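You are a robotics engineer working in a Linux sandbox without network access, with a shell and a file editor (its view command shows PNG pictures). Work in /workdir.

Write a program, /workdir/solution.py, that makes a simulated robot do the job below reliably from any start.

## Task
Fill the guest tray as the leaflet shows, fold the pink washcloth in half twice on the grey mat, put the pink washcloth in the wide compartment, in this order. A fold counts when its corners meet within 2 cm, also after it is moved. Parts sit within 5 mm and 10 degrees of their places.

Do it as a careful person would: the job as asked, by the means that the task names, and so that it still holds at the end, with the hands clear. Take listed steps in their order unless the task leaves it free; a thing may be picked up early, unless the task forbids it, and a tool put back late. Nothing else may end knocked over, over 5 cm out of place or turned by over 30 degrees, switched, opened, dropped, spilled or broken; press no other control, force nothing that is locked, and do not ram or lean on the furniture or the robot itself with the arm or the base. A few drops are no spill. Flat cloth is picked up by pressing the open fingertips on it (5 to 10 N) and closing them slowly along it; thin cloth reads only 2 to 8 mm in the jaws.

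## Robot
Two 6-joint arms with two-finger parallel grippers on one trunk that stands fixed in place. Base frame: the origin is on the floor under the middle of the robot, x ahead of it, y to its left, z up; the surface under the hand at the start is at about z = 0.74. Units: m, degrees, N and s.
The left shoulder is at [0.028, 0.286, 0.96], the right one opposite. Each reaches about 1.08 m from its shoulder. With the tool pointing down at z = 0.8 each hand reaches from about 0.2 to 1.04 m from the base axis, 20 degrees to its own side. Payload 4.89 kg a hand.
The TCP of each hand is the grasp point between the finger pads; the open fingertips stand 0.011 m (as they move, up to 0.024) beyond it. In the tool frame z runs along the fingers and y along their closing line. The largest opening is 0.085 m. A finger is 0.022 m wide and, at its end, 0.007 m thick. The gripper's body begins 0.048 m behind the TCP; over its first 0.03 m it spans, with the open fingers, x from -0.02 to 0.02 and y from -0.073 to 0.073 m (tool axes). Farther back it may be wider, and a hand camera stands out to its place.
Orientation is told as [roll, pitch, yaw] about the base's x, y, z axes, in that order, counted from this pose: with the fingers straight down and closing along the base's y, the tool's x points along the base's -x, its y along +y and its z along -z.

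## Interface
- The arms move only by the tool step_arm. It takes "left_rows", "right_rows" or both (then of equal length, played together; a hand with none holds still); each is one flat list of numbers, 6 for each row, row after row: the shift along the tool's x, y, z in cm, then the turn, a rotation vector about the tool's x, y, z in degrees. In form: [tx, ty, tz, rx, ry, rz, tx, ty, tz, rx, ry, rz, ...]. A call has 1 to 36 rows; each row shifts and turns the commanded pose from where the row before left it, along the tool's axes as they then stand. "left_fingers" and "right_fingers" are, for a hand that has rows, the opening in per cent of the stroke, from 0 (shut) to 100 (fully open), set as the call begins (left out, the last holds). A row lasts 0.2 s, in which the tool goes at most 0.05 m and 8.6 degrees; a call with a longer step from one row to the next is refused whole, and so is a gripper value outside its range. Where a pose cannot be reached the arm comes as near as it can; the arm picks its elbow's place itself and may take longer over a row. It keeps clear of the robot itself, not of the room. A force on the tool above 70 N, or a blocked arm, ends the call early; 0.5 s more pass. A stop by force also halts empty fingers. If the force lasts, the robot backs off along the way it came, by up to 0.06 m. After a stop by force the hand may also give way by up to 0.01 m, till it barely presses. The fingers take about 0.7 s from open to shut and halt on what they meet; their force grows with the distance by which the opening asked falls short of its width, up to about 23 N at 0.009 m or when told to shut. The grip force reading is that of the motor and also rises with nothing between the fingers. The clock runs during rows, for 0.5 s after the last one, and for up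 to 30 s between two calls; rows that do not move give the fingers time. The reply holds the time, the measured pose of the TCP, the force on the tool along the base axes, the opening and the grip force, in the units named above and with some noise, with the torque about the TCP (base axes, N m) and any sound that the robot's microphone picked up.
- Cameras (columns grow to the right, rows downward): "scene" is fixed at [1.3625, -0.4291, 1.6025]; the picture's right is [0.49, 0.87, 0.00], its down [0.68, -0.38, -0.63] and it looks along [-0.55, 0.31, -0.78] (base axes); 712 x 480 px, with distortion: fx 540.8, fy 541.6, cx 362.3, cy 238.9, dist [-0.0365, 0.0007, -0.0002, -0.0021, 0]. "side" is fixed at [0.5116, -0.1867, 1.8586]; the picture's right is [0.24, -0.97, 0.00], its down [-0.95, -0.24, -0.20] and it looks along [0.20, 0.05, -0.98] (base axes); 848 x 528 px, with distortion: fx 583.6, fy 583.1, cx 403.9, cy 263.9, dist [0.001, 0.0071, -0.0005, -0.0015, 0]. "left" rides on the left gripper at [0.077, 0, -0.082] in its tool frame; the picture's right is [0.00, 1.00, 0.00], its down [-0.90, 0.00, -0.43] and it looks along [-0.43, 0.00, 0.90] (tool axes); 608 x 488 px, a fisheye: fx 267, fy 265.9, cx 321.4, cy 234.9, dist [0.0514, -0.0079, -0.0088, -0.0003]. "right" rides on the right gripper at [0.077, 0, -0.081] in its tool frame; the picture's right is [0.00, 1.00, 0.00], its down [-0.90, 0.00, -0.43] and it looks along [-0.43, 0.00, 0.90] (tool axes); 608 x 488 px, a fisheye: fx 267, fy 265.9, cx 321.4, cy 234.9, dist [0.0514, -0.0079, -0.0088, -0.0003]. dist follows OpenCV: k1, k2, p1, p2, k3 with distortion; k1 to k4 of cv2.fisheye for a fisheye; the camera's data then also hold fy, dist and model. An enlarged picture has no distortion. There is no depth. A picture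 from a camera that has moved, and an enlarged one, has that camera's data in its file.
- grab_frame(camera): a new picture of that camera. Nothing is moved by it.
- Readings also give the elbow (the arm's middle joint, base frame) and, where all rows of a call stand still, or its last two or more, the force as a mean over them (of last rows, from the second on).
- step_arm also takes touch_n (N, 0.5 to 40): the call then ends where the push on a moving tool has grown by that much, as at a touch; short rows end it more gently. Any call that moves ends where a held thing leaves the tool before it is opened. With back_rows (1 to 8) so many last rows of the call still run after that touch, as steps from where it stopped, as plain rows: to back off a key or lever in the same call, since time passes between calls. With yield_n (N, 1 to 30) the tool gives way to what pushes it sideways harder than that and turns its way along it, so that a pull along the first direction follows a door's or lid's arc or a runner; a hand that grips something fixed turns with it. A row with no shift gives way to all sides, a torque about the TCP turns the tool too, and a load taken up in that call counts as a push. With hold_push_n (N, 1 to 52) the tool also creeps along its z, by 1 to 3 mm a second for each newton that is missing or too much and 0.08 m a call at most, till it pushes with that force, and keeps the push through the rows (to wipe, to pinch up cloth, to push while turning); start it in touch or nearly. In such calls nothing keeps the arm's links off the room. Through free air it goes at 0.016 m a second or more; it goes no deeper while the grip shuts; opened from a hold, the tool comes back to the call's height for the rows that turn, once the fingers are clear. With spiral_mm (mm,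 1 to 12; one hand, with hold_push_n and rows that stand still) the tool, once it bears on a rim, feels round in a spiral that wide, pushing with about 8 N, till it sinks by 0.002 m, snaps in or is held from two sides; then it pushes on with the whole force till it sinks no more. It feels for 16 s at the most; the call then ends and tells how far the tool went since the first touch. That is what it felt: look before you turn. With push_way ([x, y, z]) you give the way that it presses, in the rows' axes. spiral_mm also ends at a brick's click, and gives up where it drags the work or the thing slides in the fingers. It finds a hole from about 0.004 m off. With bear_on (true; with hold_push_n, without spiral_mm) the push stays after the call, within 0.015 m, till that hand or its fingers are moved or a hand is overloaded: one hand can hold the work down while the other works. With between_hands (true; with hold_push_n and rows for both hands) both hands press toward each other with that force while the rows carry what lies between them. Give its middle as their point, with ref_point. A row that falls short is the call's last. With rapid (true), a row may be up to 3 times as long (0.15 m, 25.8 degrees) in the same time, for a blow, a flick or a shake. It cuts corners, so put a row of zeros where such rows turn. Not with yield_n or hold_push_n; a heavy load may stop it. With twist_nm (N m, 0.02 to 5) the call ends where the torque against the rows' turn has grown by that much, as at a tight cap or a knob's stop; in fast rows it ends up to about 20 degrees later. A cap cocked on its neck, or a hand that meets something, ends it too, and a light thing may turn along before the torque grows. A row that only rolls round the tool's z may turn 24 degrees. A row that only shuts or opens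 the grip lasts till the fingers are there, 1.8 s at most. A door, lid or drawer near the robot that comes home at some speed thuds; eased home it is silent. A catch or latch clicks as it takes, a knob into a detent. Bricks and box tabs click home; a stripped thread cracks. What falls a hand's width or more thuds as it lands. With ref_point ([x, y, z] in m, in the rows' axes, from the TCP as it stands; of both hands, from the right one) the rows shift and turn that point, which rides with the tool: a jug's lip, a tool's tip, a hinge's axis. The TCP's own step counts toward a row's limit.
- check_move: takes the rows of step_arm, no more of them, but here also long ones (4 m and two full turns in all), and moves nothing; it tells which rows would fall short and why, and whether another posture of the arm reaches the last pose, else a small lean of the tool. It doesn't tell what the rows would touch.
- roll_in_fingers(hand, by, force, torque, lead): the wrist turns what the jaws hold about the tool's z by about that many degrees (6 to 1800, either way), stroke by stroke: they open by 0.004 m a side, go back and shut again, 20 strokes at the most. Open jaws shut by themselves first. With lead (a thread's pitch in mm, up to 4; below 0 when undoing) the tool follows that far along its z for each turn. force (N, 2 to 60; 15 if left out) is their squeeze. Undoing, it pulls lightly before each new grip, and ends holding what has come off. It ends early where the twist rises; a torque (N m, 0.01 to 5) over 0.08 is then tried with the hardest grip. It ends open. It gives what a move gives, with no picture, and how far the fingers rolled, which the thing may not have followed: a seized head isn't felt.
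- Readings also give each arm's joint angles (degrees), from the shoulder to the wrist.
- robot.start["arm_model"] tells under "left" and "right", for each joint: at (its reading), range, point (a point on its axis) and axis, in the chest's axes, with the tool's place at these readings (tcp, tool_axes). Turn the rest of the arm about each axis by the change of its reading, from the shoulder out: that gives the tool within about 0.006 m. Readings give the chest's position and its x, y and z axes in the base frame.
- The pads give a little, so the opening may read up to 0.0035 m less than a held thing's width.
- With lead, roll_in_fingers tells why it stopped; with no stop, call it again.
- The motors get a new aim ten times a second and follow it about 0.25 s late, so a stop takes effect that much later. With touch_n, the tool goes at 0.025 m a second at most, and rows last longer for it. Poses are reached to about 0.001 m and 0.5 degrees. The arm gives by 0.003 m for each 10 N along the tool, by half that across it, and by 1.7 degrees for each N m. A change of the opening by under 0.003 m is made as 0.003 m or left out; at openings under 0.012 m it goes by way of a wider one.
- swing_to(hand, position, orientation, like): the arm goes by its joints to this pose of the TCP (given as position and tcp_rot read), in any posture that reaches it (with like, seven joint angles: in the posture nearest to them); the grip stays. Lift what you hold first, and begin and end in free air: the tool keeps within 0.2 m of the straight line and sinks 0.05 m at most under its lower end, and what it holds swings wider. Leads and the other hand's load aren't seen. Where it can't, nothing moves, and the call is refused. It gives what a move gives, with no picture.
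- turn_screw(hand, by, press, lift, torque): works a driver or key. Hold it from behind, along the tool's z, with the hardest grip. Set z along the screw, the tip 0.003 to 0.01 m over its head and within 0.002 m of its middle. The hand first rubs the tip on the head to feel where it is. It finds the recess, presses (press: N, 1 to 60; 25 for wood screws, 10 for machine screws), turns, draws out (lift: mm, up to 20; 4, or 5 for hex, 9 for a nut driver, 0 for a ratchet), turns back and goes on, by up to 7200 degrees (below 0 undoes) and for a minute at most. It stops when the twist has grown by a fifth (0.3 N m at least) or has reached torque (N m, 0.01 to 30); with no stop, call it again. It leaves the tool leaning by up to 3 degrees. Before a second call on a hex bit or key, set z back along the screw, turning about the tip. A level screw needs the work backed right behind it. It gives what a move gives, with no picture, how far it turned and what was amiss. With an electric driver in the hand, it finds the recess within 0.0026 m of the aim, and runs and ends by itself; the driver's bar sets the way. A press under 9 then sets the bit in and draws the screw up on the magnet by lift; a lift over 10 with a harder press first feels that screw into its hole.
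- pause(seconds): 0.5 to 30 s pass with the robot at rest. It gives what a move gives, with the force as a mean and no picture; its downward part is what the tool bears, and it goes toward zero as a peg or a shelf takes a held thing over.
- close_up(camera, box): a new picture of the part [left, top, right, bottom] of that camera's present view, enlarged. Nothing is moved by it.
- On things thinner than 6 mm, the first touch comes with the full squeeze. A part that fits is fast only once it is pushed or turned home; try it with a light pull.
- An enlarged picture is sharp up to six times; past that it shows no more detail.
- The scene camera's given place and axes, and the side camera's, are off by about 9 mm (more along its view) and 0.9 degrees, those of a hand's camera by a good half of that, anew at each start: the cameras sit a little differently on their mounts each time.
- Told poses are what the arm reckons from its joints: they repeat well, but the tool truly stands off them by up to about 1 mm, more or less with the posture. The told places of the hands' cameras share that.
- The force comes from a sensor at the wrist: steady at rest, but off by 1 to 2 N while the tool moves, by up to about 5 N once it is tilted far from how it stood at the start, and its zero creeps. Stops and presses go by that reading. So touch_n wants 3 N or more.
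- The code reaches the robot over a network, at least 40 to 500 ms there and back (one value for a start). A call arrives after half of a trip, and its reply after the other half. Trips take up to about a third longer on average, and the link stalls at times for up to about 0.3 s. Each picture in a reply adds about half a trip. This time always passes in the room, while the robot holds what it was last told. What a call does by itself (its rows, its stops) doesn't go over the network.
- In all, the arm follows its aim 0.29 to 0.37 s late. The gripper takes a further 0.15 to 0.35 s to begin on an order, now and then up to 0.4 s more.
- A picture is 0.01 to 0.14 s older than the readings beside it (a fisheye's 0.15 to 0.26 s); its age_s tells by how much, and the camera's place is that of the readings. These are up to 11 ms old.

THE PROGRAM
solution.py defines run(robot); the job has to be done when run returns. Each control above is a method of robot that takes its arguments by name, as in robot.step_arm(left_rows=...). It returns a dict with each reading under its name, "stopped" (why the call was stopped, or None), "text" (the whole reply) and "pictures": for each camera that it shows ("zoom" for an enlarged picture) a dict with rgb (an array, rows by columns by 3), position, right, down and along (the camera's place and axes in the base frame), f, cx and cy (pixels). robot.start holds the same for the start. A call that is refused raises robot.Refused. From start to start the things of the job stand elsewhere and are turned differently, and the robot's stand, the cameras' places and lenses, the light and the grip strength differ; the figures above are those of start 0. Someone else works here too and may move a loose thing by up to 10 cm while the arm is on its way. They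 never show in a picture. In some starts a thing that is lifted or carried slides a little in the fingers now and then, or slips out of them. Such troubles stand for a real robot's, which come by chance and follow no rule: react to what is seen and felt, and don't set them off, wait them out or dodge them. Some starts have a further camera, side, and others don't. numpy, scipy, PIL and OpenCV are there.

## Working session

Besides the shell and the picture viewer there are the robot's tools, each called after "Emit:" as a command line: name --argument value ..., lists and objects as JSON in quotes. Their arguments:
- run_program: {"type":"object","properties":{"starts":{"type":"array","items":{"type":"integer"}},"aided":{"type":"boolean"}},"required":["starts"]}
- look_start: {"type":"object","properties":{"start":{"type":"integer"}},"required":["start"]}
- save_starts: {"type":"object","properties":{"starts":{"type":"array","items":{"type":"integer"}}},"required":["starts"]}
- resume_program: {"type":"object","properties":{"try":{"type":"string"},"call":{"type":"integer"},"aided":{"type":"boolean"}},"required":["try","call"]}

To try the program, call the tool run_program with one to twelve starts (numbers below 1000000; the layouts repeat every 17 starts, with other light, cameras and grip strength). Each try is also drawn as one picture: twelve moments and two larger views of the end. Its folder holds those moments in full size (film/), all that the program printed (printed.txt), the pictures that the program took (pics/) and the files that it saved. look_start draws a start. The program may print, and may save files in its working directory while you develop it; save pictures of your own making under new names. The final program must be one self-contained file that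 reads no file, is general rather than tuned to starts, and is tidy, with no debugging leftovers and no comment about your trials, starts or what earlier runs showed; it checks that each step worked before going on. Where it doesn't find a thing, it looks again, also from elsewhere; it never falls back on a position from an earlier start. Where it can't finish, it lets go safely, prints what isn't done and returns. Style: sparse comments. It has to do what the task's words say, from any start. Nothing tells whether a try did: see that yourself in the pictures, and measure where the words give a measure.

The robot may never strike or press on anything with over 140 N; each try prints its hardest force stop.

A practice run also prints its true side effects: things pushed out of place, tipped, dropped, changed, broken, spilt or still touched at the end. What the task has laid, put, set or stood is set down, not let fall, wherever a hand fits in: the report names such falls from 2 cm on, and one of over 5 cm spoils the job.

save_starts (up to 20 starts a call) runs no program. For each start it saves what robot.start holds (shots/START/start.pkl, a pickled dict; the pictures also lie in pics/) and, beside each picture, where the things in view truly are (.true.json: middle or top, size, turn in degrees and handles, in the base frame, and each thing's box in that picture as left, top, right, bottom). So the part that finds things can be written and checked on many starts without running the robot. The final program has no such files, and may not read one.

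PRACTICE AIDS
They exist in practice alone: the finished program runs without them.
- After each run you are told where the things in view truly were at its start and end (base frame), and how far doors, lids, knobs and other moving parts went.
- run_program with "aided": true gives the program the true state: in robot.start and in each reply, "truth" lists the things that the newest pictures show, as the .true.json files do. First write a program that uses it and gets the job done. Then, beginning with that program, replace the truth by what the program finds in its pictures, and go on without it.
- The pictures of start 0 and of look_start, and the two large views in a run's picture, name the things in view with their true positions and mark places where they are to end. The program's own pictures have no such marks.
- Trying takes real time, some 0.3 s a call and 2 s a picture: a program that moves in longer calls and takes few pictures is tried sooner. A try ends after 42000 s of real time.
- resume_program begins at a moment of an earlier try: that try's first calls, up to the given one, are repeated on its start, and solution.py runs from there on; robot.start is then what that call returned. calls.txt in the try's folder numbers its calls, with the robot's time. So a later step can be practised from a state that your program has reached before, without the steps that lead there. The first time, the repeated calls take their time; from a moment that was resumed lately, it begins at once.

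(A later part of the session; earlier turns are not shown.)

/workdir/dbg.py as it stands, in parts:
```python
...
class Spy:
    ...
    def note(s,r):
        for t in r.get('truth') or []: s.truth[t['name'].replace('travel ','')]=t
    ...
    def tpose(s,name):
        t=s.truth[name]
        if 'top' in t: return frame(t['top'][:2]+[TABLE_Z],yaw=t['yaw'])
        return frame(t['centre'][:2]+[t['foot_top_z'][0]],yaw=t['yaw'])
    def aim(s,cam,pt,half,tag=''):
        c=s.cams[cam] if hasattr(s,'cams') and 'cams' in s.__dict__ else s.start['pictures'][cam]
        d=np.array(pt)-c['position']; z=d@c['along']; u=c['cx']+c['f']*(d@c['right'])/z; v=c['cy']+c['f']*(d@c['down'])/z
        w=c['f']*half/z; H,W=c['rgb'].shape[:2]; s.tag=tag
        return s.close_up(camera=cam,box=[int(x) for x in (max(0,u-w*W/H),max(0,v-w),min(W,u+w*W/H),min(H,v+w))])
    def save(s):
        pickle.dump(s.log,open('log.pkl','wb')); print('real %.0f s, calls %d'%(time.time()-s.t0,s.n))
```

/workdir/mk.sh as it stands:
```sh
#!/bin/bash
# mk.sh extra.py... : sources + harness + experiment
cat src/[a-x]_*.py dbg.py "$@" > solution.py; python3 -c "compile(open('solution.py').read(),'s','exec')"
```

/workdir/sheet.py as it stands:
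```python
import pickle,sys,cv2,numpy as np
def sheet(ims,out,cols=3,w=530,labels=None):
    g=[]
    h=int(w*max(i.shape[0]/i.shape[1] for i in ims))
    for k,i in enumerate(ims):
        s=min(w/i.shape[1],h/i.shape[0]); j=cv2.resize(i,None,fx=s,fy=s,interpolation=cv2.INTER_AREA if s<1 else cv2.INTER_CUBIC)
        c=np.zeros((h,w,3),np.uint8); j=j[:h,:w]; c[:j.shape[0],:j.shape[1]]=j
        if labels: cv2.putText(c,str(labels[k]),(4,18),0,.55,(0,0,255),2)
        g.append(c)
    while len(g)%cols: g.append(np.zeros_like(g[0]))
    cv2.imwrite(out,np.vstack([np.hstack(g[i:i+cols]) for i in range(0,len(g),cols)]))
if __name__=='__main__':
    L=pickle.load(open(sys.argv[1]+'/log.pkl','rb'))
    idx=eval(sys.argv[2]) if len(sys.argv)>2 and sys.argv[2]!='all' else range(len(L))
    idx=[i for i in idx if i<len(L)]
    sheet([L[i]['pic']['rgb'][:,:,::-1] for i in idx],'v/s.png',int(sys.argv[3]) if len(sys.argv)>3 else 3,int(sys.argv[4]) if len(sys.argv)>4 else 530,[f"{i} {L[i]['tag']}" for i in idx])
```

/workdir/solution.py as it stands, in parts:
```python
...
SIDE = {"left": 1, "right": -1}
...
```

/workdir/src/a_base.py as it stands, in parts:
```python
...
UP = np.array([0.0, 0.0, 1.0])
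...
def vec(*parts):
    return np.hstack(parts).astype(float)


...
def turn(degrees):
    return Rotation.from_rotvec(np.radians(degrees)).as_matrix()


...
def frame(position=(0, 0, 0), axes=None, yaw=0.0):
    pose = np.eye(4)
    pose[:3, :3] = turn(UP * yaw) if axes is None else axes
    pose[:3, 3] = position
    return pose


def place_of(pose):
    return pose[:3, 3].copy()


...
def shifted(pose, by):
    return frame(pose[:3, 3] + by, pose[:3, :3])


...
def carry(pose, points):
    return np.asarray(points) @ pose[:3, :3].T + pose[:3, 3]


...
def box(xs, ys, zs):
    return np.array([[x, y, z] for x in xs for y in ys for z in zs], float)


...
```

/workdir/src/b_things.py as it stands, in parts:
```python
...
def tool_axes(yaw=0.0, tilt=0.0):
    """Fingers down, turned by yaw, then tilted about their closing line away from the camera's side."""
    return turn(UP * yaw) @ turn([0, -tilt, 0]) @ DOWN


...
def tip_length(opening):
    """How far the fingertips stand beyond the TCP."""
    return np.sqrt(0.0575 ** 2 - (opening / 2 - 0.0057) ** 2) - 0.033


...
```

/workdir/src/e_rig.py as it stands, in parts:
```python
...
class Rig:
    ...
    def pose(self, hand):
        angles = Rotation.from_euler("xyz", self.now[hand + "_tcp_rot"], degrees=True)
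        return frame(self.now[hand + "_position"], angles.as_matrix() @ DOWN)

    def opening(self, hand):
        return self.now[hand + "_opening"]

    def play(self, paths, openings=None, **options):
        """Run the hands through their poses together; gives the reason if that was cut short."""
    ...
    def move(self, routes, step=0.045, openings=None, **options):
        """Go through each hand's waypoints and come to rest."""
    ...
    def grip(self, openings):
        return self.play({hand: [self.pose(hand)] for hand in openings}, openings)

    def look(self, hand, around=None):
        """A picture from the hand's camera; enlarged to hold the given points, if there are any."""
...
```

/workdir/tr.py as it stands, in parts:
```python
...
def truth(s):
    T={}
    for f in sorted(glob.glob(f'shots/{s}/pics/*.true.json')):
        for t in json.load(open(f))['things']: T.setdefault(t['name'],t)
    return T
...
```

View /workdir/v/s.png

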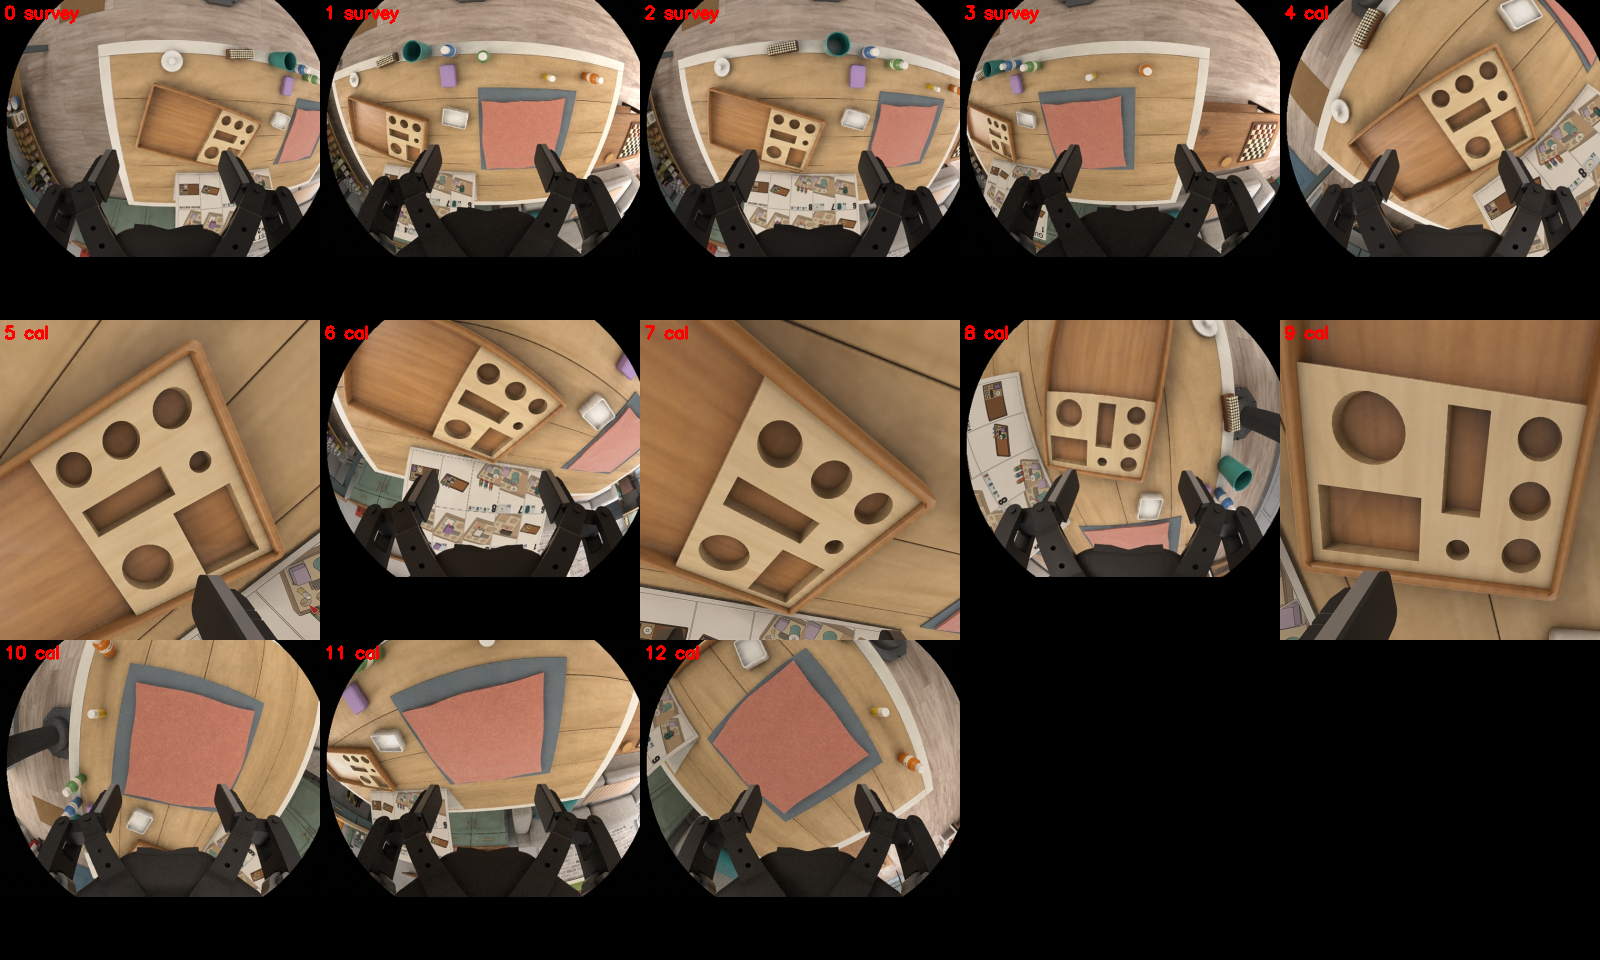

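```bash
cd /workdir; cat > e4.py <<'EOF'

def run(robot):
    spy=Spy(robot); rig=Rig(spy)
    for k,(n,w) in enumerate([('lip balm',.017),('conditioner bottle',.03),('lotion bottle',.03),('shampoo bottle',.03),('rinsing cup',.055)]):
        p=place_of(spy.tpose(n)); q=vec(1.0-.1*k,.53,0) if k else vec(.93,.47,0)
        q=vec(.93-.075*k,.54,0)
        z=.80 if k else .79
        F=lambda p,z: frame((p[0],p[1],z),tool_axes(0))
        rig.move({'left':[F(p,.90),F(p,z)]},openings={'left':w+.02}); 
        if k==0:
            for i in range(3):
                print('settle',(place_of(rig.pose('left'))-[p[0],p[1],z]).round(4)); rig.now=spy.pause(seconds=.5)
        rig.grip({'left':w-.01}); print(n,rig.opening('left'),rig.now['left_finger_force'],rig.now['t'])
        rig.move({'left':[F(p,.90),F(q,.90),F(q,z+.005)]}); print(rig.opening('left'))
        rig.move({'left':[F(q,z-.004)]},touch_n=4); print(rig.now['text'][:0],place_of(rig.pose('left'))[2]-z,rig.now['left_wrist_force'])
        rig.grip({'left':w+.02}); rig.move({'left':[F(q,.90)]}); print((place_of(rig.pose('left'))-[q[0],q[1],.9]).round(4))
    rig.move({'left':[frame((.7,.33,.9),tool_axes(0))],'right':[frame((.7,-.05,.9),tool_axes(0))]})
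    print(rig.now['t']); spy.save()
EOF
./mk.sh e4.py
```

```text
(no output)
```

Emit:
run_program --starts '[8]' --aided true

```text
start 8: the program ran to its end; ended at 92 s after 34 calls; force stops 0; side effects: none; picture: runs/006_start8/film.png
truly, at the start (base frame, m): guest tray middle [0.918, -0.223, 0.754], turned -92.0 degrees; travel shampoo bottle middle [0.621, 0.12, 0.781], turned 113.0 degrees; travel conditioner bottle middle [0.627, 0.25, 0.781], turned -33.0 degrees; travel lotion bottle middle [0.68, 0.143, 0.781], turned 32.0 degrees; nail brush middle [0.683, -0.293, 0.754], turned -7.0 degrees; lip balm middle [0.787, 0.379, 0.768], turned 23.0 degrees; rinsing cup middle [0.655, 0.028, 0.778], turned -124.0 degrees; soap dish middle [0.71, -0.08, 0.751], turned -65.0 degrees; guest soap middle [0.678, -0.185, 0.751], turned -71.0 degrees; cup lid middle [0.742, -0.428, 0.753], turned -1.0 degrees; pink washcloth middle [0.884, 0.182, 0.746], its own corners [[0.745, 0.312, 0.746], [0.751, 0.053, 0.746], [1.014, 0.056, 0.746], [1.007, 0.316, 0.746]], 100% lying open; grey mat top [0.885, 0.195, 0.743], turned -90.0 degrees; wide compartment top [0.92, -0.147, 0.746], turned -92.0 degrees
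truly, at the end (base frame, m): guest tray middle [0.918, -0.223, 0.754], turned -92.0 degrees; travel shampoo bottle middle [0.704, 0.54, 0.781], turned 114.0 degrees; travel conditioner bottle middle [0.856, 0.541, 0.781], turned -33.0 degrees; travel lotion bottle middle [0.78, 0.54, 0.781], turned 32.0 degrees; nail brush middle [0.683, -0.293, 0.754], turned -7.0 degrees; lip balm middle [0.929, 0.54, 0.768], turned 23.0 degrees; rinsing cup middle [0.629, 0.54, 0.778], turned -125.0 degrees; soap dish middle [0.71, -0.08, 0.751], turned -65.0 degrees; guest soap middle [0.678, -0.185, 0.751], turned -71.0 degrees; cup lid middle [0.742, -0.428, 0.753], turned -1.0 degrees; pink washcloth middle [0.884, 0.182, 0.746], its own corners [[0.745, 0.312, 0.746], [0.751, 0.053, 0.746], [1.014, 0.056, 0.746], [1.007, 0.316, 0.746]], 100% lying open; grey mat top [0.885, 0.195, 0.743], turned -90.0 degrees; wide compartment top [0.92, -0.147, 0.746], turned -92.0 degrees
settle [0.0001 0.0005 0.0005]
settle [0.0001 0.0005 0.0007]
settle [0.0001 0.0005 0.0007]
lip balm 0.0168 21.2 9.5
0.0168
   [7] stopped: stopped in row 2 (left hand): the force on the tool changed by as much as was asked; the commanded pose now lies on the row's line, as far along as the tool got
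 0.0006999999999999229 [0.0, 0.2, 0.9]
[-0.0004 -0.0001 -0.0002]
conditioner bottle 0.0297 21.0 25.8
0.0297
   [13] stopped: stopped in row 2 (left hand): the force on the tool changed by as much as was asked; the commanded pose now lies on the row's line, as far along as the tool got
 0.0 [0.1, -0.2, 0.8]
[-0.0001 -0.0004 -0.0004]
lotion bottle 0.0297 19.8 43.0
0.0297
   [19] stopped: stopped in row 2 (left hand): the force on the tool changed by as much as was asked; the commanded pose now lies on the row's line, as far along as the tool got
 0.0011999999999999789 [-0.2, -0.1, 1.4]
[0.0002 0.0002 0.0002]
shampoo bottle 0.0297 22.5 60.1
0.0297
   [25] stopped: stopped in row 2 (left hand): the force on the tool changed by as much as was asked; the commanded pose now lies on the row's line, as far along as the tool got
 -9.999999999998899e-05 [0.0, 0.3, 1.6]
[ 0.0001  0.0001 -0.0001]
rinsing cup 0.0536 19.9 78.1
0.0536
   [31] stopped: stopped in row 2 (left hand): the force on the tool changed by as much as was asked; the commanded pose now lies on the row's line, as far along as the tool got
 9.999999999998899e-05 [0.1, -0.1, 1.4]
[-0.0004  0.      0.0001]
92.3
real 319 s, calls 34
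```

```bash
cd /workdir; cat > clib.py <<'EOF'

def lean_pose(tip,yaw,lean=(0,0,0),w=0.0):
    A=turn(np.array(lean,float))@tool_axes(yaw)
    return frame(np.array(tip)-A[:,2]*tip_length(w),A)
def cl(spy,tag=''):
    t=spy.truth['pink washcloth']; c=np.array(t['own_corners'])
    print(tag,'t',spy.st['t'],'open',spy.st['left_opening'],spy.st['right_opening'],'F',spy.st['left_wrist_force'],spy.st['right_wrist_force'],'z',spy.st['left_position'][2],spy.st['right_position'][2],'corners',(c*1000).round().astype(int).tolist(),t['top_z'],t['lies_open'])
    return c
CAMS={'scene':dict(position=np.array([1.4024,0.0189,1.5793]))}
def setup(robot):
    spy=Spy(robot); rig=Rig(spy)
    pics={c:robot.grab_frame(camera=c) for c in ('scene','side','left')}
    for r in pics.values(): spy.note(r)
    spy.start=dict(robot.start); spy.start['pictures']={c:r['pictures'][c] for c,r in pics.items()}; spy.start['pictures']['right']=spy.start['pictures']['left']
    return spy,rig
def tips(rig,h):
    p=rig.pose(h); return carry(p,[0,0,tip_length(rig.opening(h))])
def hl(spy,rig,h,tag='',r=.05):
    spy.tag=tag; return rig.look(h,tips(rig,h)+box((-r,r),(-r,r),(-r/2,r/2)))
EOF
cat > c1.py <<'EOF'

def run(robot):
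    spy,rig=setup(robot); c=cl(spy); w=.04
    P={'left':lean_pose((c[0,0]+.012,c[0,1]-.02,.749),-90,(0,-6,0),w),'right':lean_pose((c[1,0]+.014,c[1,1]+.03,.749),0,(0,0,0),w)}
    rig.move({h:[shifted(p,UP*.012)] for h,p in P.items()},openings={h:w for h in P})
    for h,p in P.items():
        rig.move({h:[shifted(p,-UP*.012)]},touch_n=5); cl(spy,'touch '+h); print(tips(rig,h))
    rig.play({h:[rig.pose(h)]*6 for h in P},hold_push_n=7); cl(spy,'press')
    hl(spy,rig,'left','press'); hl(spy,rig,'right','press')
    for o in (.03,.02,.01,0):
        rig.play({h:[rig.pose(h)]*4 for h in P},{h:o for h in P},hold_push_n=7); cl(spy,'close %s'%o)
    hl(spy,rig,'left','shut'); hl(spy,rig,'right','shut'); spy.aim('scene',(.8,.18,.78),.13,'shut')
    rig.move({h:[shifted(rig.pose(h),UP*.08)] for h in P},step=.02); 
    hl(spy,rig,'left','up'); hl(spy,rig,'right','up'); spy.aim('scene',(.8,.18,.78),.13,'up'); cl(spy,'up')
    spy.save()
EOF
./mk.sh clib.py c1.py
```

```text
(no output)
```

Emit:
resume_program --try "006_start8" --call 34 --aided true

```text
start 8: the program ran to its end; ended at 121 s after 20 calls; force stops 0; side effects: gt cloth is still touched; picture: runs/007_start8/film.png
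truly, at the start (base frame, m): guest tray middle [0.918, -0.223, 0.754], turned -92.0 degrees; travel shampoo bottle middle [0.621, 0.12, 0.781], turned 113.0 degrees; travel conditioner bottle middle [0.627, 0.25, 0.781], turned -33.0 degrees; travel lotion bottle middle [0.68, 0.143, 0.781], turned 32.0 degrees; nail brush middle [0.683, -0.293, 0.754], turned -7.0 degrees; lip balm middle [0.787, 0.379, 0.768], turned 23.0 degrees; rinsing cup middle [0.655, 0.028, 0.778], turned -124.0 degrees; soap dish middle [0.71, -0.08, 0.751], turned -65.0 degrees; guest soap middle [0.678, -0.185, 0.751], turned -71.0 degrees; cup lid middle [0.742, -0.428, 0.753], turned -1.0 degrees; pink washcloth middle [0.884, 0.182, 0.746], its own corners [[0.745, 0.312, 0.746], [0.751, 0.053, 0.746], [1.014, 0.056, 0.746], [1.007, 0.316, 0.746]], 100% lying open; grey mat top [0.885, 0.195, 0.743], turned -90.0 degrees; wide compartment top [0.92, -0.147, 0.746], turned -92.0 degrees
truly, at the end (base frame, m): guest tray middle [0.918, -0.223, 0.754], turned -92.0 degrees; travel shampoo bottle middle [0.704, 0.54, 0.781], turned 114.0 degrees; travel conditioner bottle middle [0.856, 0.541, 0.781], turned -33.0 degrees; travel lotion bottle middle [0.78, 0.54, 0.781], turned 32.0 degrees; nail brush middle [0.683, -0.293, 0.754], turned -7.0 degrees; lip balm middle [0.929, 0.54, 0.768], turned 23.0 degrees; rinsing cup middle [0.629, 0.54, 0.778], turned -125.0 degrees; soap dish middle [0.71, -0.08, 0.751], turned -65.0 degrees; guest soap middle [0.678, -0.185, 0.751], turned -71.0 degrees; cup lid middle [0.742, -0.428, 0.753], turned -1.0 degrees; pink washcloth middle [0.856, 0.181, 0.771], its own corners [[0.758, 0.301, 0.82], [0.765, 0.078, 0.8], [0.984, 0.059,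 0.746], [0.964, 0.319, 0.746]], 88% lying open; grey mat top [0.885, 0.195, 0.743], turned -90.0 degrees; wide compartment top [0.92, -0.147, 0.746], turned -92.0 degrees; leaflet middle [1.15, -0.106, 0.873], turned -89.0 degrees
 t 92.3 open 0.0752 0.0851 F [0.3, 0.8, 0.4] [-0.2, 0.2, 0.2] z 0.9 0.9 corners [[745, 312, 746], [751, 53, 746], [1014, 56, 746], [1007, 316, 746]] 0.749 1.0
   [2] stopped: stopped in row 4 (left hand): the force on the tool changed by as much as was asked; the commanded pose now lies on the row's line, as far along as the tool got
touch left t 99.5 open 0.0403 0.0403 F [0.3, 0.0, 0.9] [0.2, 0.1, 0.2] z 0.7681 0.784 corners [[745, 312, 746], [751, 53, 746], [1014, 56, 746], [1007, 316, 746]] 0.749 1.0
[0.7572894  0.292604   0.74556126]
   [3] stopped: stopped in row 4 (right hand): the force on the tool changed by as much as was asked; the commanded pose now lies on the row's line, as far along as the tool got
touch right t 101.5 open 0.0403 0.0403 F [0.3, 0.3, 0.9] [-0.1, 0.7, 2.4] z 0.7682 0.7686 corners [[745, 312, 746], [751, 53, 746], [1014, 56, 746], [1007, 316, 746]] 0.748 1.0
[0.76531862 0.08306046 0.74594563]
press t 103.7 open 0.0403 0.0403 F [-1.1, 0.7, 6.4] [-0.7, 0.2, 6.6] z 0.7681 0.7678 corners [[745, 312, 746], [751, 53, 745], [1014, 56, 746], [1007, 316, 746]] 0.748 1.0
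close 0.03 t 106.8 open 0.0308 0.0318 F [-1.8, 0.4, 8.2] [-0.9, 2.1, 7.0] z 0.7686 0.7686 corners [[745, 310, 746], [752, 57, 745], [1014, 56, 746], [1006, 316, 746]] 0.748 1.0
close 0.02 t 109.7 open 0.0206 0.0196 F [1.4, 0.5, 6.1] [0.9, 2.4, 7.2] z 0.7689 0.7695 corners [[751, 306, 746], [753, 62, 746], [1012, 56, 746], [1003, 316, 746]] 0.754 1.0
close 0.01 t 111.9 open 0.0119 0.0115 F [4.2, -1.6, 8.5] [-0.9, 3.0, 6.7] z 0.7699 0.7697 corners [[756, 304, 745], [754, 62, 746], [1010, 57, 746], [999, 316, 746]] 0.755 1.0
close 0 t 115.3 open 0.0038 0.0046 F [3.3, -3.8, 7.1] [-1.4, 4.4, 8.0] z 0.7709 0.7698 corners [[758, 302, 746], [762, 63, 746], [1008, 59, 746], [992, 318, 746]] 0.756 0.98
up t 119.1 open 0.0038 0.0038 F [-0.6, -4.1, -0.5] [0.2, 5.5, -0.6] z 0.8454 0.8441 corners [[758, 301, 820], [765, 78, 800], [984, 59, 746], [964, 319, 746]] 0.83 0.88
real 319 s, calls 17
```

```bash
cd /workdir; cat > last.sh <<'EOF'
#!/bin/bash
d=$(ls -dt runs/*/ | head -1); echo $d; python3 sheet.py $d "${1:-all}" ${2:-4} ${3:-400}
EOF
chmod +x last.sh; ./last.sh
```

```text
runs/007_start8/
```

View /workdir/v/s.png

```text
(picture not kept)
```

```bash
cd /workdir
cat > c2.py <<'EOF'

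def run(robot):
    spy,rig=setup(robot); c=cl(spy); w=.04
    Y={'left':-90,'right':-90}
    T0={'left':vec(c[0,0]+.012,c[0,1]-.02,.746),'right':vec(c[1,0]+.012,c[1,1]+.02,.746)}
    P={h:lean_pose(T0[h],Y[h],(0,-4,0),w) for h in Y}
    rig.move({h:[shifted(p,UP*.05),shifted(p,UP*.008)] for h,p in P.items()},openings={h:w for h in P})
    rig.play({h:[rig.pose(h)]*6 for h in P},hold_push_n=7); cl(spy,'press')
    rig.play({h:[rig.pose(h)]*5 for h in P},{h:0 for h in P},hold_push_n=7); cl(spy,'close')
    hl(spy,rig,'left','shut'); hl(spy,rig,'right','shut')
    def at(x,z,lean=0,slack=.003): return {h:lean_pose((x,T0[h][1]-SIDE[h]*slack,z),Y[h],(0,-lean,0),0) for h in Y}
    def go(L,step=.025): 
        L=[at(*a) for a in L]; rig.move({h:[a[h] for a in L] for h in Y},step=step)
    go([(.755,.80),(.70,.86)]); c=cl(spy,'dragged'); spy.aim('scene',(.8,.18,.79),.15,'drag'); spy.tag='drag'; rig.look('left')
    xf=(c[2,0]+c[3,0])/2
    go([(xf-.13,.865,5),(xf-.012,.765,14)]); cl(spy,'over'); spy.aim('scene',(.82,.18,.77),.13,'over'); hl(spy,rig,'left','over',.07)
    rig.grip({h:.03 for h in Y}); cl(spy,'open')
    go([(xf-.012,.86,14)]); cl(spy,'away'); spy.aim('scene',(.82,.18,.76),.13,'away'); hl(spy,rig,'left','away',.1)
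    spy.save()
EOF
./mk.sh clib.py c2.py
```

```text
(no output)
```

Emit:
resume_program --try "006_start8" --call 34 --aided true

```text
start 8: the program ran to its end; ended at 119 s after 18 calls; force stops 0; side effects: none; picture: runs/008_start8/film.png
truly, at the start (base frame, m): guest tray middle [0.918, -0.223, 0.754], turned -92.0 degrees; travel shampoo bottle middle [0.621, 0.12, 0.781], turned 113.0 degrees; travel conditioner bottle middle [0.627, 0.25, 0.781], turned -33.0 degrees; travel lotion bottle middle [0.68, 0.143, 0.781], turned 32.0 degrees; nail brush middle [0.683, -0.293, 0.754], turned -7.0 degrees; lip balm middle [0.787, 0.379, 0.768], turned 23.0 degrees; rinsing cup middle [0.655, 0.028, 0.778], turned -124.0 degrees; soap dish middle [0.71, -0.08, 0.751], turned -65.0 degrees; guest soap middle [0.678, -0.185, 0.751], turned -71.0 degrees; cup lid middle [0.742, -0.428, 0.753], turned -1.0 degrees; pink washcloth middle [0.884, 0.182, 0.746], its own corners [[0.745, 0.312, 0.746], [0.751, 0.053, 0.746], [1.014, 0.056, 0.746], [1.007, 0.316, 0.746]], 100% lying open; grey mat top [0.885, 0.195, 0.743], turned -90.0 degrees; wide compartment top [0.92, -0.147, 0.746], turned -92.0 degrees
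truly, at the end (base frame, m): guest tray middle [0.918, -0.223, 0.754], turned -92.0 degrees; travel shampoo bottle middle [0.704, 0.54, 0.781], turned 114.0 degrees; travel conditioner bottle middle [0.856, 0.541, 0.781], turned -33.0 degrees; travel lotion bottle middle [0.78, 0.54, 0.781], turned 32.0 degrees; nail brush middle [0.683, -0.293, 0.754], turned -7.0 degrees; lip balm middle [0.929, 0.54, 0.768], turned 23.0 degrees; rinsing cup middle [0.629, 0.54, 0.778], turned -125.0 degrees; soap dish middle [0.71, -0.08, 0.751], turned -65.0 degrees; guest soap middle [0.678, -0.185, 0.751], turned -71.0 degrees; cup lid middle [0.742, -0.428, 0.753], turned -1.0 degrees; pink washcloth middle [0.835, 0.178, 0.75], its own corners [[0.908, 0.307, 0.756], [0.908, 0.057, 0.758], [0.886, 0.048, 0.746], [0.885, 0.308, 0.746]], 52% lying open; grey mat top [0.885, 0.195, 0.743], turned -90.0 degrees; wide compartment top [0.92, -0.147, 0.746], turned -92.0 degrees; leaflet middle [1.15, -0.106, 0.873], turned -89.0 degrees
 t 92.3 open 0.0752 0.0851 F [0.3, 0.8, 0.4] [-0.2, 0.2, 0.2] z 0.9 0.9 corners [[745, 312, 746], [751, 53, 746], [1014, 56, 746], [1007, 316, 746]] 0.749 1.0
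press t 100.4 open 0.0403 0.0403 F [-0.9, 0.4, 6.6] [-1.7, -0.6, 7.8] z 0.7674 0.7662 corners [[745, 312, 746], [751, 53, 746], [1014, 56, 746], [1007, 316, 746]] 0.749 1.0
close t 103.2 open 0.0046 0.0046 F [5.1, -0.1, 7.2] [4.4, 0.2, 7.8] z 0.7699 0.7686 corners [[759, 311, 747], [767, 54, 748], [1003, 58, 746], [992, 317, 746]] 0.76 0.98
dragged t 107.5 open 0.0046 0.0046 F [0.2, 0.1, -0.3] [-0.3, 0.0, -0.1] z 0.8801 0.8799 corners [[697, 307, 857], [697, 56, 860], [886, 48, 746], [885, 308, 746]] 0.871 0.79
over t 112.4 open 0.0046 0.0046 F [-0.3, 0.7, 0.0] [-0.8, 0.7, 0.0] z 0.7892 0.7892 corners [[872, 308, 766], [873, 56, 769], [886, 48, 746], [885, 308, 746]] 0.78 0.47
open t 115.1 open 0.0304 0.0304 F [-0.2, 0.8, 0.2] [-0.5, 0.6, -0.2] z 0.7892 0.7891 corners [[877, 301, 785], [883, 59, 776], [886, 48, 746], [885, 308, 746]] 0.785 0.5
away t 117.5 open 0.0304 0.0304 F [-0.1, 1.0, -0.5] [0.1, 0.1, -1.0] z 0.8837 0.8838 corners [[908, 307, 756], [908, 57, 758], [886, 48, 746], [885, 308, 746]] 0.763 0.52
real 252 s, calls 15
```

```bash
cd /workdir; ./last.sh
```

```text
runs/008_start8/
```

View /workdir/v/s.png

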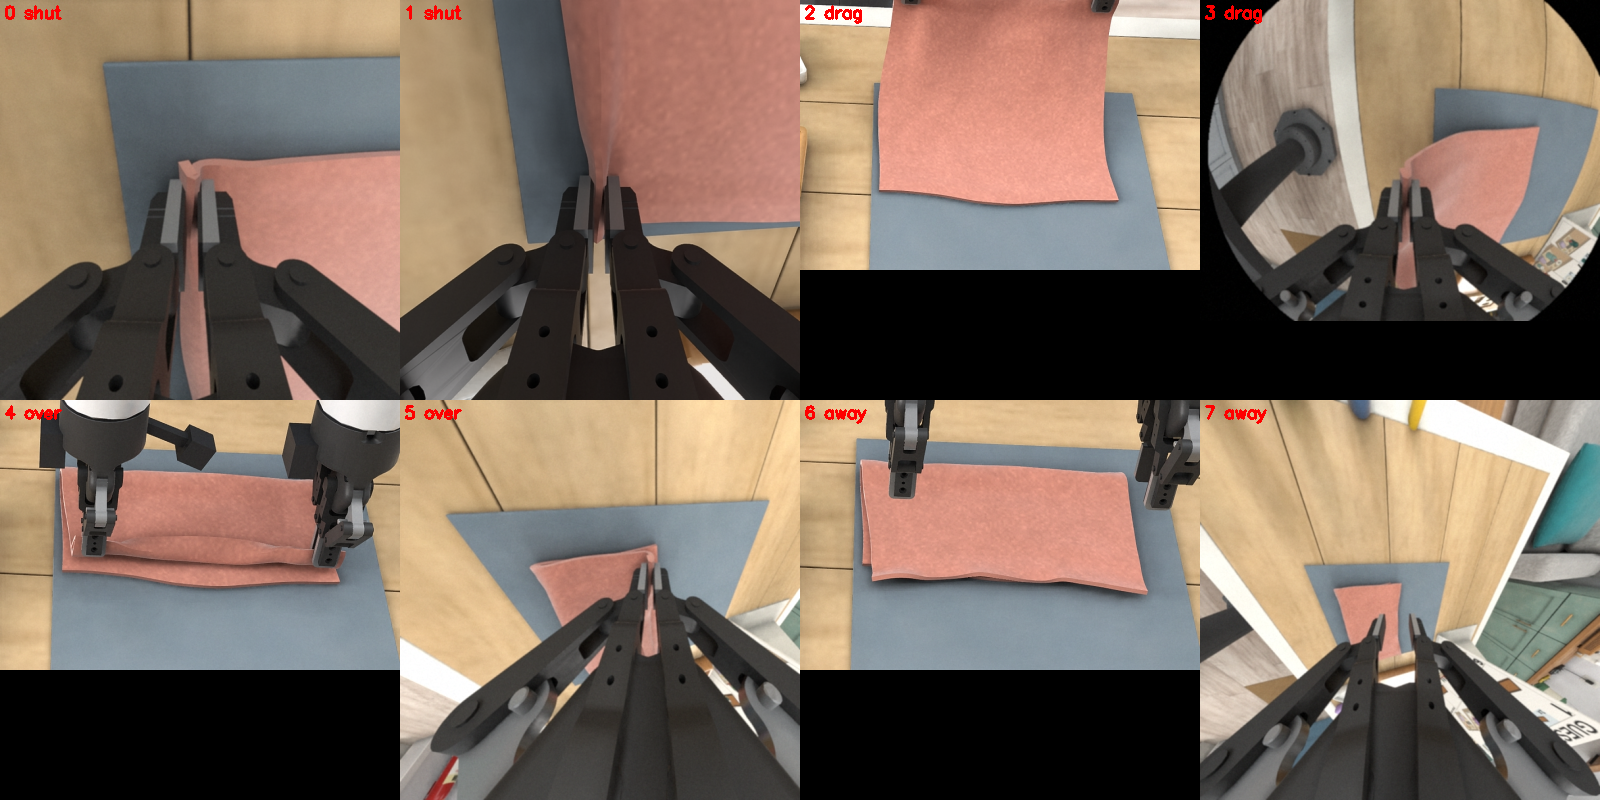

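```bash
cd /workdir; cat > c3.py <<'EOF'

def run(robot):
    spy,rig=setup(robot); c=cl(spy); w=.04
    Y={'left':-90,'right':-90}
    T0={'left':vec(c[0,0]+.012,c[0,1]-.02,.746),'right':vec(c[1,0]+.012,c[1,1]+.02,.746)}
    P={h:lean_pose(T0[h],Y[h],(0,-4,0),w) for h in Y}
    rig.move({h:[shifted(p,UP*.05),shifted(p,UP*.008)] for h,p in P.items()},openings={h:w for h in P})
    rig.play({h:[rig.pose(h)]*6 for h in P},hold_push_n=7); cl(spy,'press')
    rig.play({h:[rig.pose(h)]*5 for h in P},{h:0 for h in P},hold_push_n=7); cl(spy,'close')
    def at(x,z,lean=0,slack=.003): return {h:lean_pose((x,T0[h][1]-SIDE[h]*slack,z),Y[h],(0,-lean,0),0) for h in Y}
    def go(L,step=.025): 
        L=[at(*a) for a in L]; rig.move({h:[a[h] for a in L] for h in Y},step=step)
    go([(.755,.80),(.70,.86)]); c=cl(spy,'dragged')
    xf=(c[2,0]+c[3,0])/2
    go([(xf-.135,.865,5),(xf-.034,.765,14)]); cl(spy,'over')
    rig.grip({h:.04 for h in Y}); cl(spy,'open')
    go([(xf-.02,.84,14)]); 
    rig.move({'right':[frame((.7,-.2,.92),tool_axes(0))],'left':[frame((.8,.3,.85),tool_axes(0))]}); c=cl(spy,'away'); spy.aim('scene',(.82,.18,.76),.13,'fold1')
    print('CALL',spy.n+3)
    w=.045; x=(c[0,0]+c[3,0])/2-.055; y=(c[0,1]+c[3,1])/2; yr=(c[1,1]+c[2,1])/2
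    p=lean_pose((x,y-.012,.747),0,(-8,0,0),w)
    rig.move({'left':[shifted(p,UP*.04),shifted(p,UP*.012)]},openings={'left':w})
    rig.play({'left':[rig.pose('left')]*8},hold_push_n=7); cl(spy,'press'); hl(spy,rig,'left','press')
    rig.play({'left':[rig.pose('left')]*5},{'left':0},hold_push_n=7); cl(spy,'close'); hl(spy,rig,'left','shut')
    A=lambda y,z,l=0: lean_pose((x,y,z),0,(-l,0,0),0)
    rig.move({'left':[A(y-.04,.80,4),A(yr+.135,.86)]},step=.025); cl(spy,'top'); spy.aim('scene',(.82,.18,.79),.13,'top'); hl(spy,rig,'left','top',.08)
    rig.move({'left':[A(yr+.034,.778)]},step=.025); cl(spy,'over'); spy.aim('scene',(.82,.12,.77),.1,'over')
    rig.grip({'left':.045}); cl(spy,'open')
    rig.move({'left':[A(yr+.02,.86)]},step=.025); cl(spy,'away'); spy.aim('scene',(.82,.12,.77),.1,'away'); hl(spy,rig,'left','away',.1)
    spy.save()
EOF
./mk.sh clib.py c3.py
```

```text
(no output)
```

Emit:
resume_program --try "006_start8" --call 34 --aided true

```text
start 8: the program ran to its end; ended at 141 s after 26 calls; force stops 0; side effects: none; picture: runs/009_start8/film.png
truly, at the start (base frame, m): guest tray middle [0.918, -0.223, 0.754], turned -92.0 degrees; travel shampoo bottle middle [0.621, 0.12, 0.781], turned 113.0 degrees; travel conditioner bottle middle [0.627, 0.25, 0.781], turned -33.0 degrees; travel lotion bottle middle [0.68, 0.143, 0.781], turned 32.0 degrees; nail brush middle [0.683, -0.293, 0.754], turned -7.0 degrees; lip balm middle [0.787, 0.379, 0.768], turned 23.0 degrees; rinsing cup middle [0.655, 0.028, 0.778], turned -124.0 degrees; soap dish middle [0.71, -0.08, 0.751], turned -65.0 degrees; guest soap middle [0.678, -0.185, 0.751], turned -71.0 degrees; cup lid middle [0.742, -0.428, 0.753], turned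 -1.0 degrees; pink washcloth middle [0.884, 0.182, 0.746], its own corners [[0.745, 0.312, 0.746], [0.751, 0.053, 0.746], [1.014, 0.056, 0.746], [1.007, 0.316, 0.746]], 100% lying open; grey mat top [0.885, 0.195, 0.743], turned -90.0 degrees; wide compartment top [0.92, -0.147, 0.746], turned -92.0 degrees
truly, at the end (base frame, m): guest tray middle [0.918, -0.223, 0.754], turned -92.0 degrees; travel shampoo bottle middle [0.704, 0.54, 0.781], turned 114.0 degrees; travel conditioner bottle middle [0.856, 0.541, 0.781], turned -33.0 degrees; travel lotion bottle middle [0.78, 0.54, 0.781], turned 32.0 degrees; nail brush middle [0.683, -0.293, 0.754], turned -7.0 degrees; lip balm middle [0.929, 0.54, 0.768], turned 23.0 degrees; rinsing cup middle [0.629, 0.54, 0.778], turned -125.0 degrees; soap dish middle [0.71, -0.08, 0.751], turned -65.0 degrees; guest soap middle [0.678, -0.185, 0.751], turned -71.0 degrees; cup lid middle [0.742, -0.428, 0.753], turned -1.0 degrees; pink washcloth middle [0.828, 0.112, 0.758], its own corners [[0.883, 0.028, 0.743], [0.889, 0.069, 0.756], [0.885, 0.048, 0.746], [0.884, 0.071, 0.765]], 30% lying open; grey mat top [0.885, 0.195, 0.743], turned -90.0 degrees; wide compartment top [0.92, -0.147, 0.746], turned -92.0 degrees; leaflet middle [1.15, -0.106, 0.873], turned -89.0 degrees
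 t 92.3 open 0.0752 0.0851 F [0.3, 0.8, 0.4] [-0.2, 0.2, 0.2] z 0.9 0.9 corners [[745, 312, 746], [751, 53, 746], [1014, 56, 746], [1007, 316, 746]] 0.749 1.0
press t 100.4 open 0.0403 0.0403 F [-1.4, 0.2, 6.9] [-2.0, -0.9, 8.1] z 0.7674 0.7663 corners [[745, 312, 746], [752, 53, 746], [1014, 56, 746], [1007, 316, 746]] 0.749 1.0
close t 103.2 open 0.0046 0.0046 F [5.0, 0.0, 7.2] [5.4, 0.2, 7.3] z 0.7701 0.7686 corners [[759, 311, 746], [767, 54, 748], [1003, 58, 746], [992, 317, 747]] 0.759 0.98
dragged t 106.6 open 0.0046 0.0046 F [0.6, -0.1, -0.1] [-0.3, 0.4, -0.1] z 0.8807 0.8802 corners [[697, 307, 857], [698, 57, 860], [885, 48, 746], [885, 307, 746]] 0.871 0.79
over t 110.4 open 0.0046 0.0046 F [-0.4, 0.2, 0.1] [-0.1, 0.0, 0.6] z 0.7879 0.7879 corners [[849, 307, 764], [849, 56, 767], [885, 48, 746], [885, 307, 746]] 0.779 0.53
open t 112.1 open 0.0403 0.0403 F [-0.3, 0.2, 0.1] [0.0, 0.0, 0.3] z 0.788 0.7879 corners [[864, 303, 779], [865, 61, 777], [885, 48, 746], [885, 307, 746]] 0.779 0.53
away t 118.8 open 0.0403 0.0403 F [0.7, -0.1, 0.7] [0.7, 0.6, 0.0] z 0.8502 0.919 corners [[885, 306, 760], [884, 57, 760], [885, 48, 746], [885, 307, 746]] 0.761 0.53
CALL 12
press t 124.5 open 0.0455 0.0403 F [-2.5, 1.2, 7.1] [0.3, 0.6, -0.2] z 0.7685 0.9191 corners [[885, 307, 760], [884, 57, 760], [885, 48, 746], [885, 307, 746]] 0.761 0.53
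close t 127.4 open 0.0077 0.0403 F [0.1, 0.1, 7.9] [-0.3, 0.3, 0.3] z 0.7729 0.9191 corners [[870, 303, 787], [885, 67, 760], [885, 48, 746], [883, 308, 749]] 0.787 0.49
top t 131.4 open 0.0049 0.0403 F [-0.1, 0.7, -0.1] [-0.2, 0.0, -0.2] z 0.8797 0.919 corners [[866, 169, 890], [886, 69, 760], [885, 48, 746], [884, 191, 862]] 0.89 0.31
over t 135.1 open 0.0049 0.0403 F [-0.2, 0.8, 0.2] [-0.7, 0.6, -0.6] z 0.8024 0.9188 corners [[870, 75, 813], [888, 69, 757], [885, 48, 746], [883, 76, 780]] 0.814 0.27
open t 137.3 open 0.0448 0.0403 F [-0.1, 0.6, 0.3] [-0.6, 0.3, -0.5] z 0.8024 0.9188 corners [[883, 50, 800], [889, 69, 756], [885, 48, 746], [884, 71, 769]] 0.809 0.27
away t 139.7 open 0.0448 0.0403 F [-0.2, 0.6, -0.4] [-0.6, 0.1, -0.3] z 0.8837 0.9188 corners [[883, 28, 743], [889, 69, 756], [885, 48, 746], [884, 71, 765]] 0.807 0.3
real 478 s, calls 23
```

```bash
cd /workdir; ./last.sh; tail -32 runs/009_start8/calls.txt | tr '\n' ';'
```

```text
runs/009_start8/
29 78.1 s step_arm;30 84.1 s step_arm;31 85.5 s step_arm;32 87.3 s step_arm;33 89.5 s step_arm;34 92.3 s step_arm;35 92.6 s grab_frame;36 93.0 s grab_frame;37 93.5 s grab_frame;38 98.2 s step_arm;39 100.4 s step_arm;40 103.2 s step_arm;41 106.6 s step_arm;42 110.4 s step_arm;43 112.1 s step_arm;44 114.5 s step_arm;45 118.8 s step_arm;46 119.3 s close_up;47 122.0 s step_arm;48 124.5 s step_arm;49 124.9 s close_up;50 127.4 s step_arm;51 127.7 s close_up;52 131.4 s step_arm;53 131.8 s close_up;54 132.2 s close_up;55 135.1 s step_arm;56 135.4 s close_up;57 137.3 s step_arm;58 139.7 s step_arm;59 140.1 s close_up;60 140.6 s close_up;
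```

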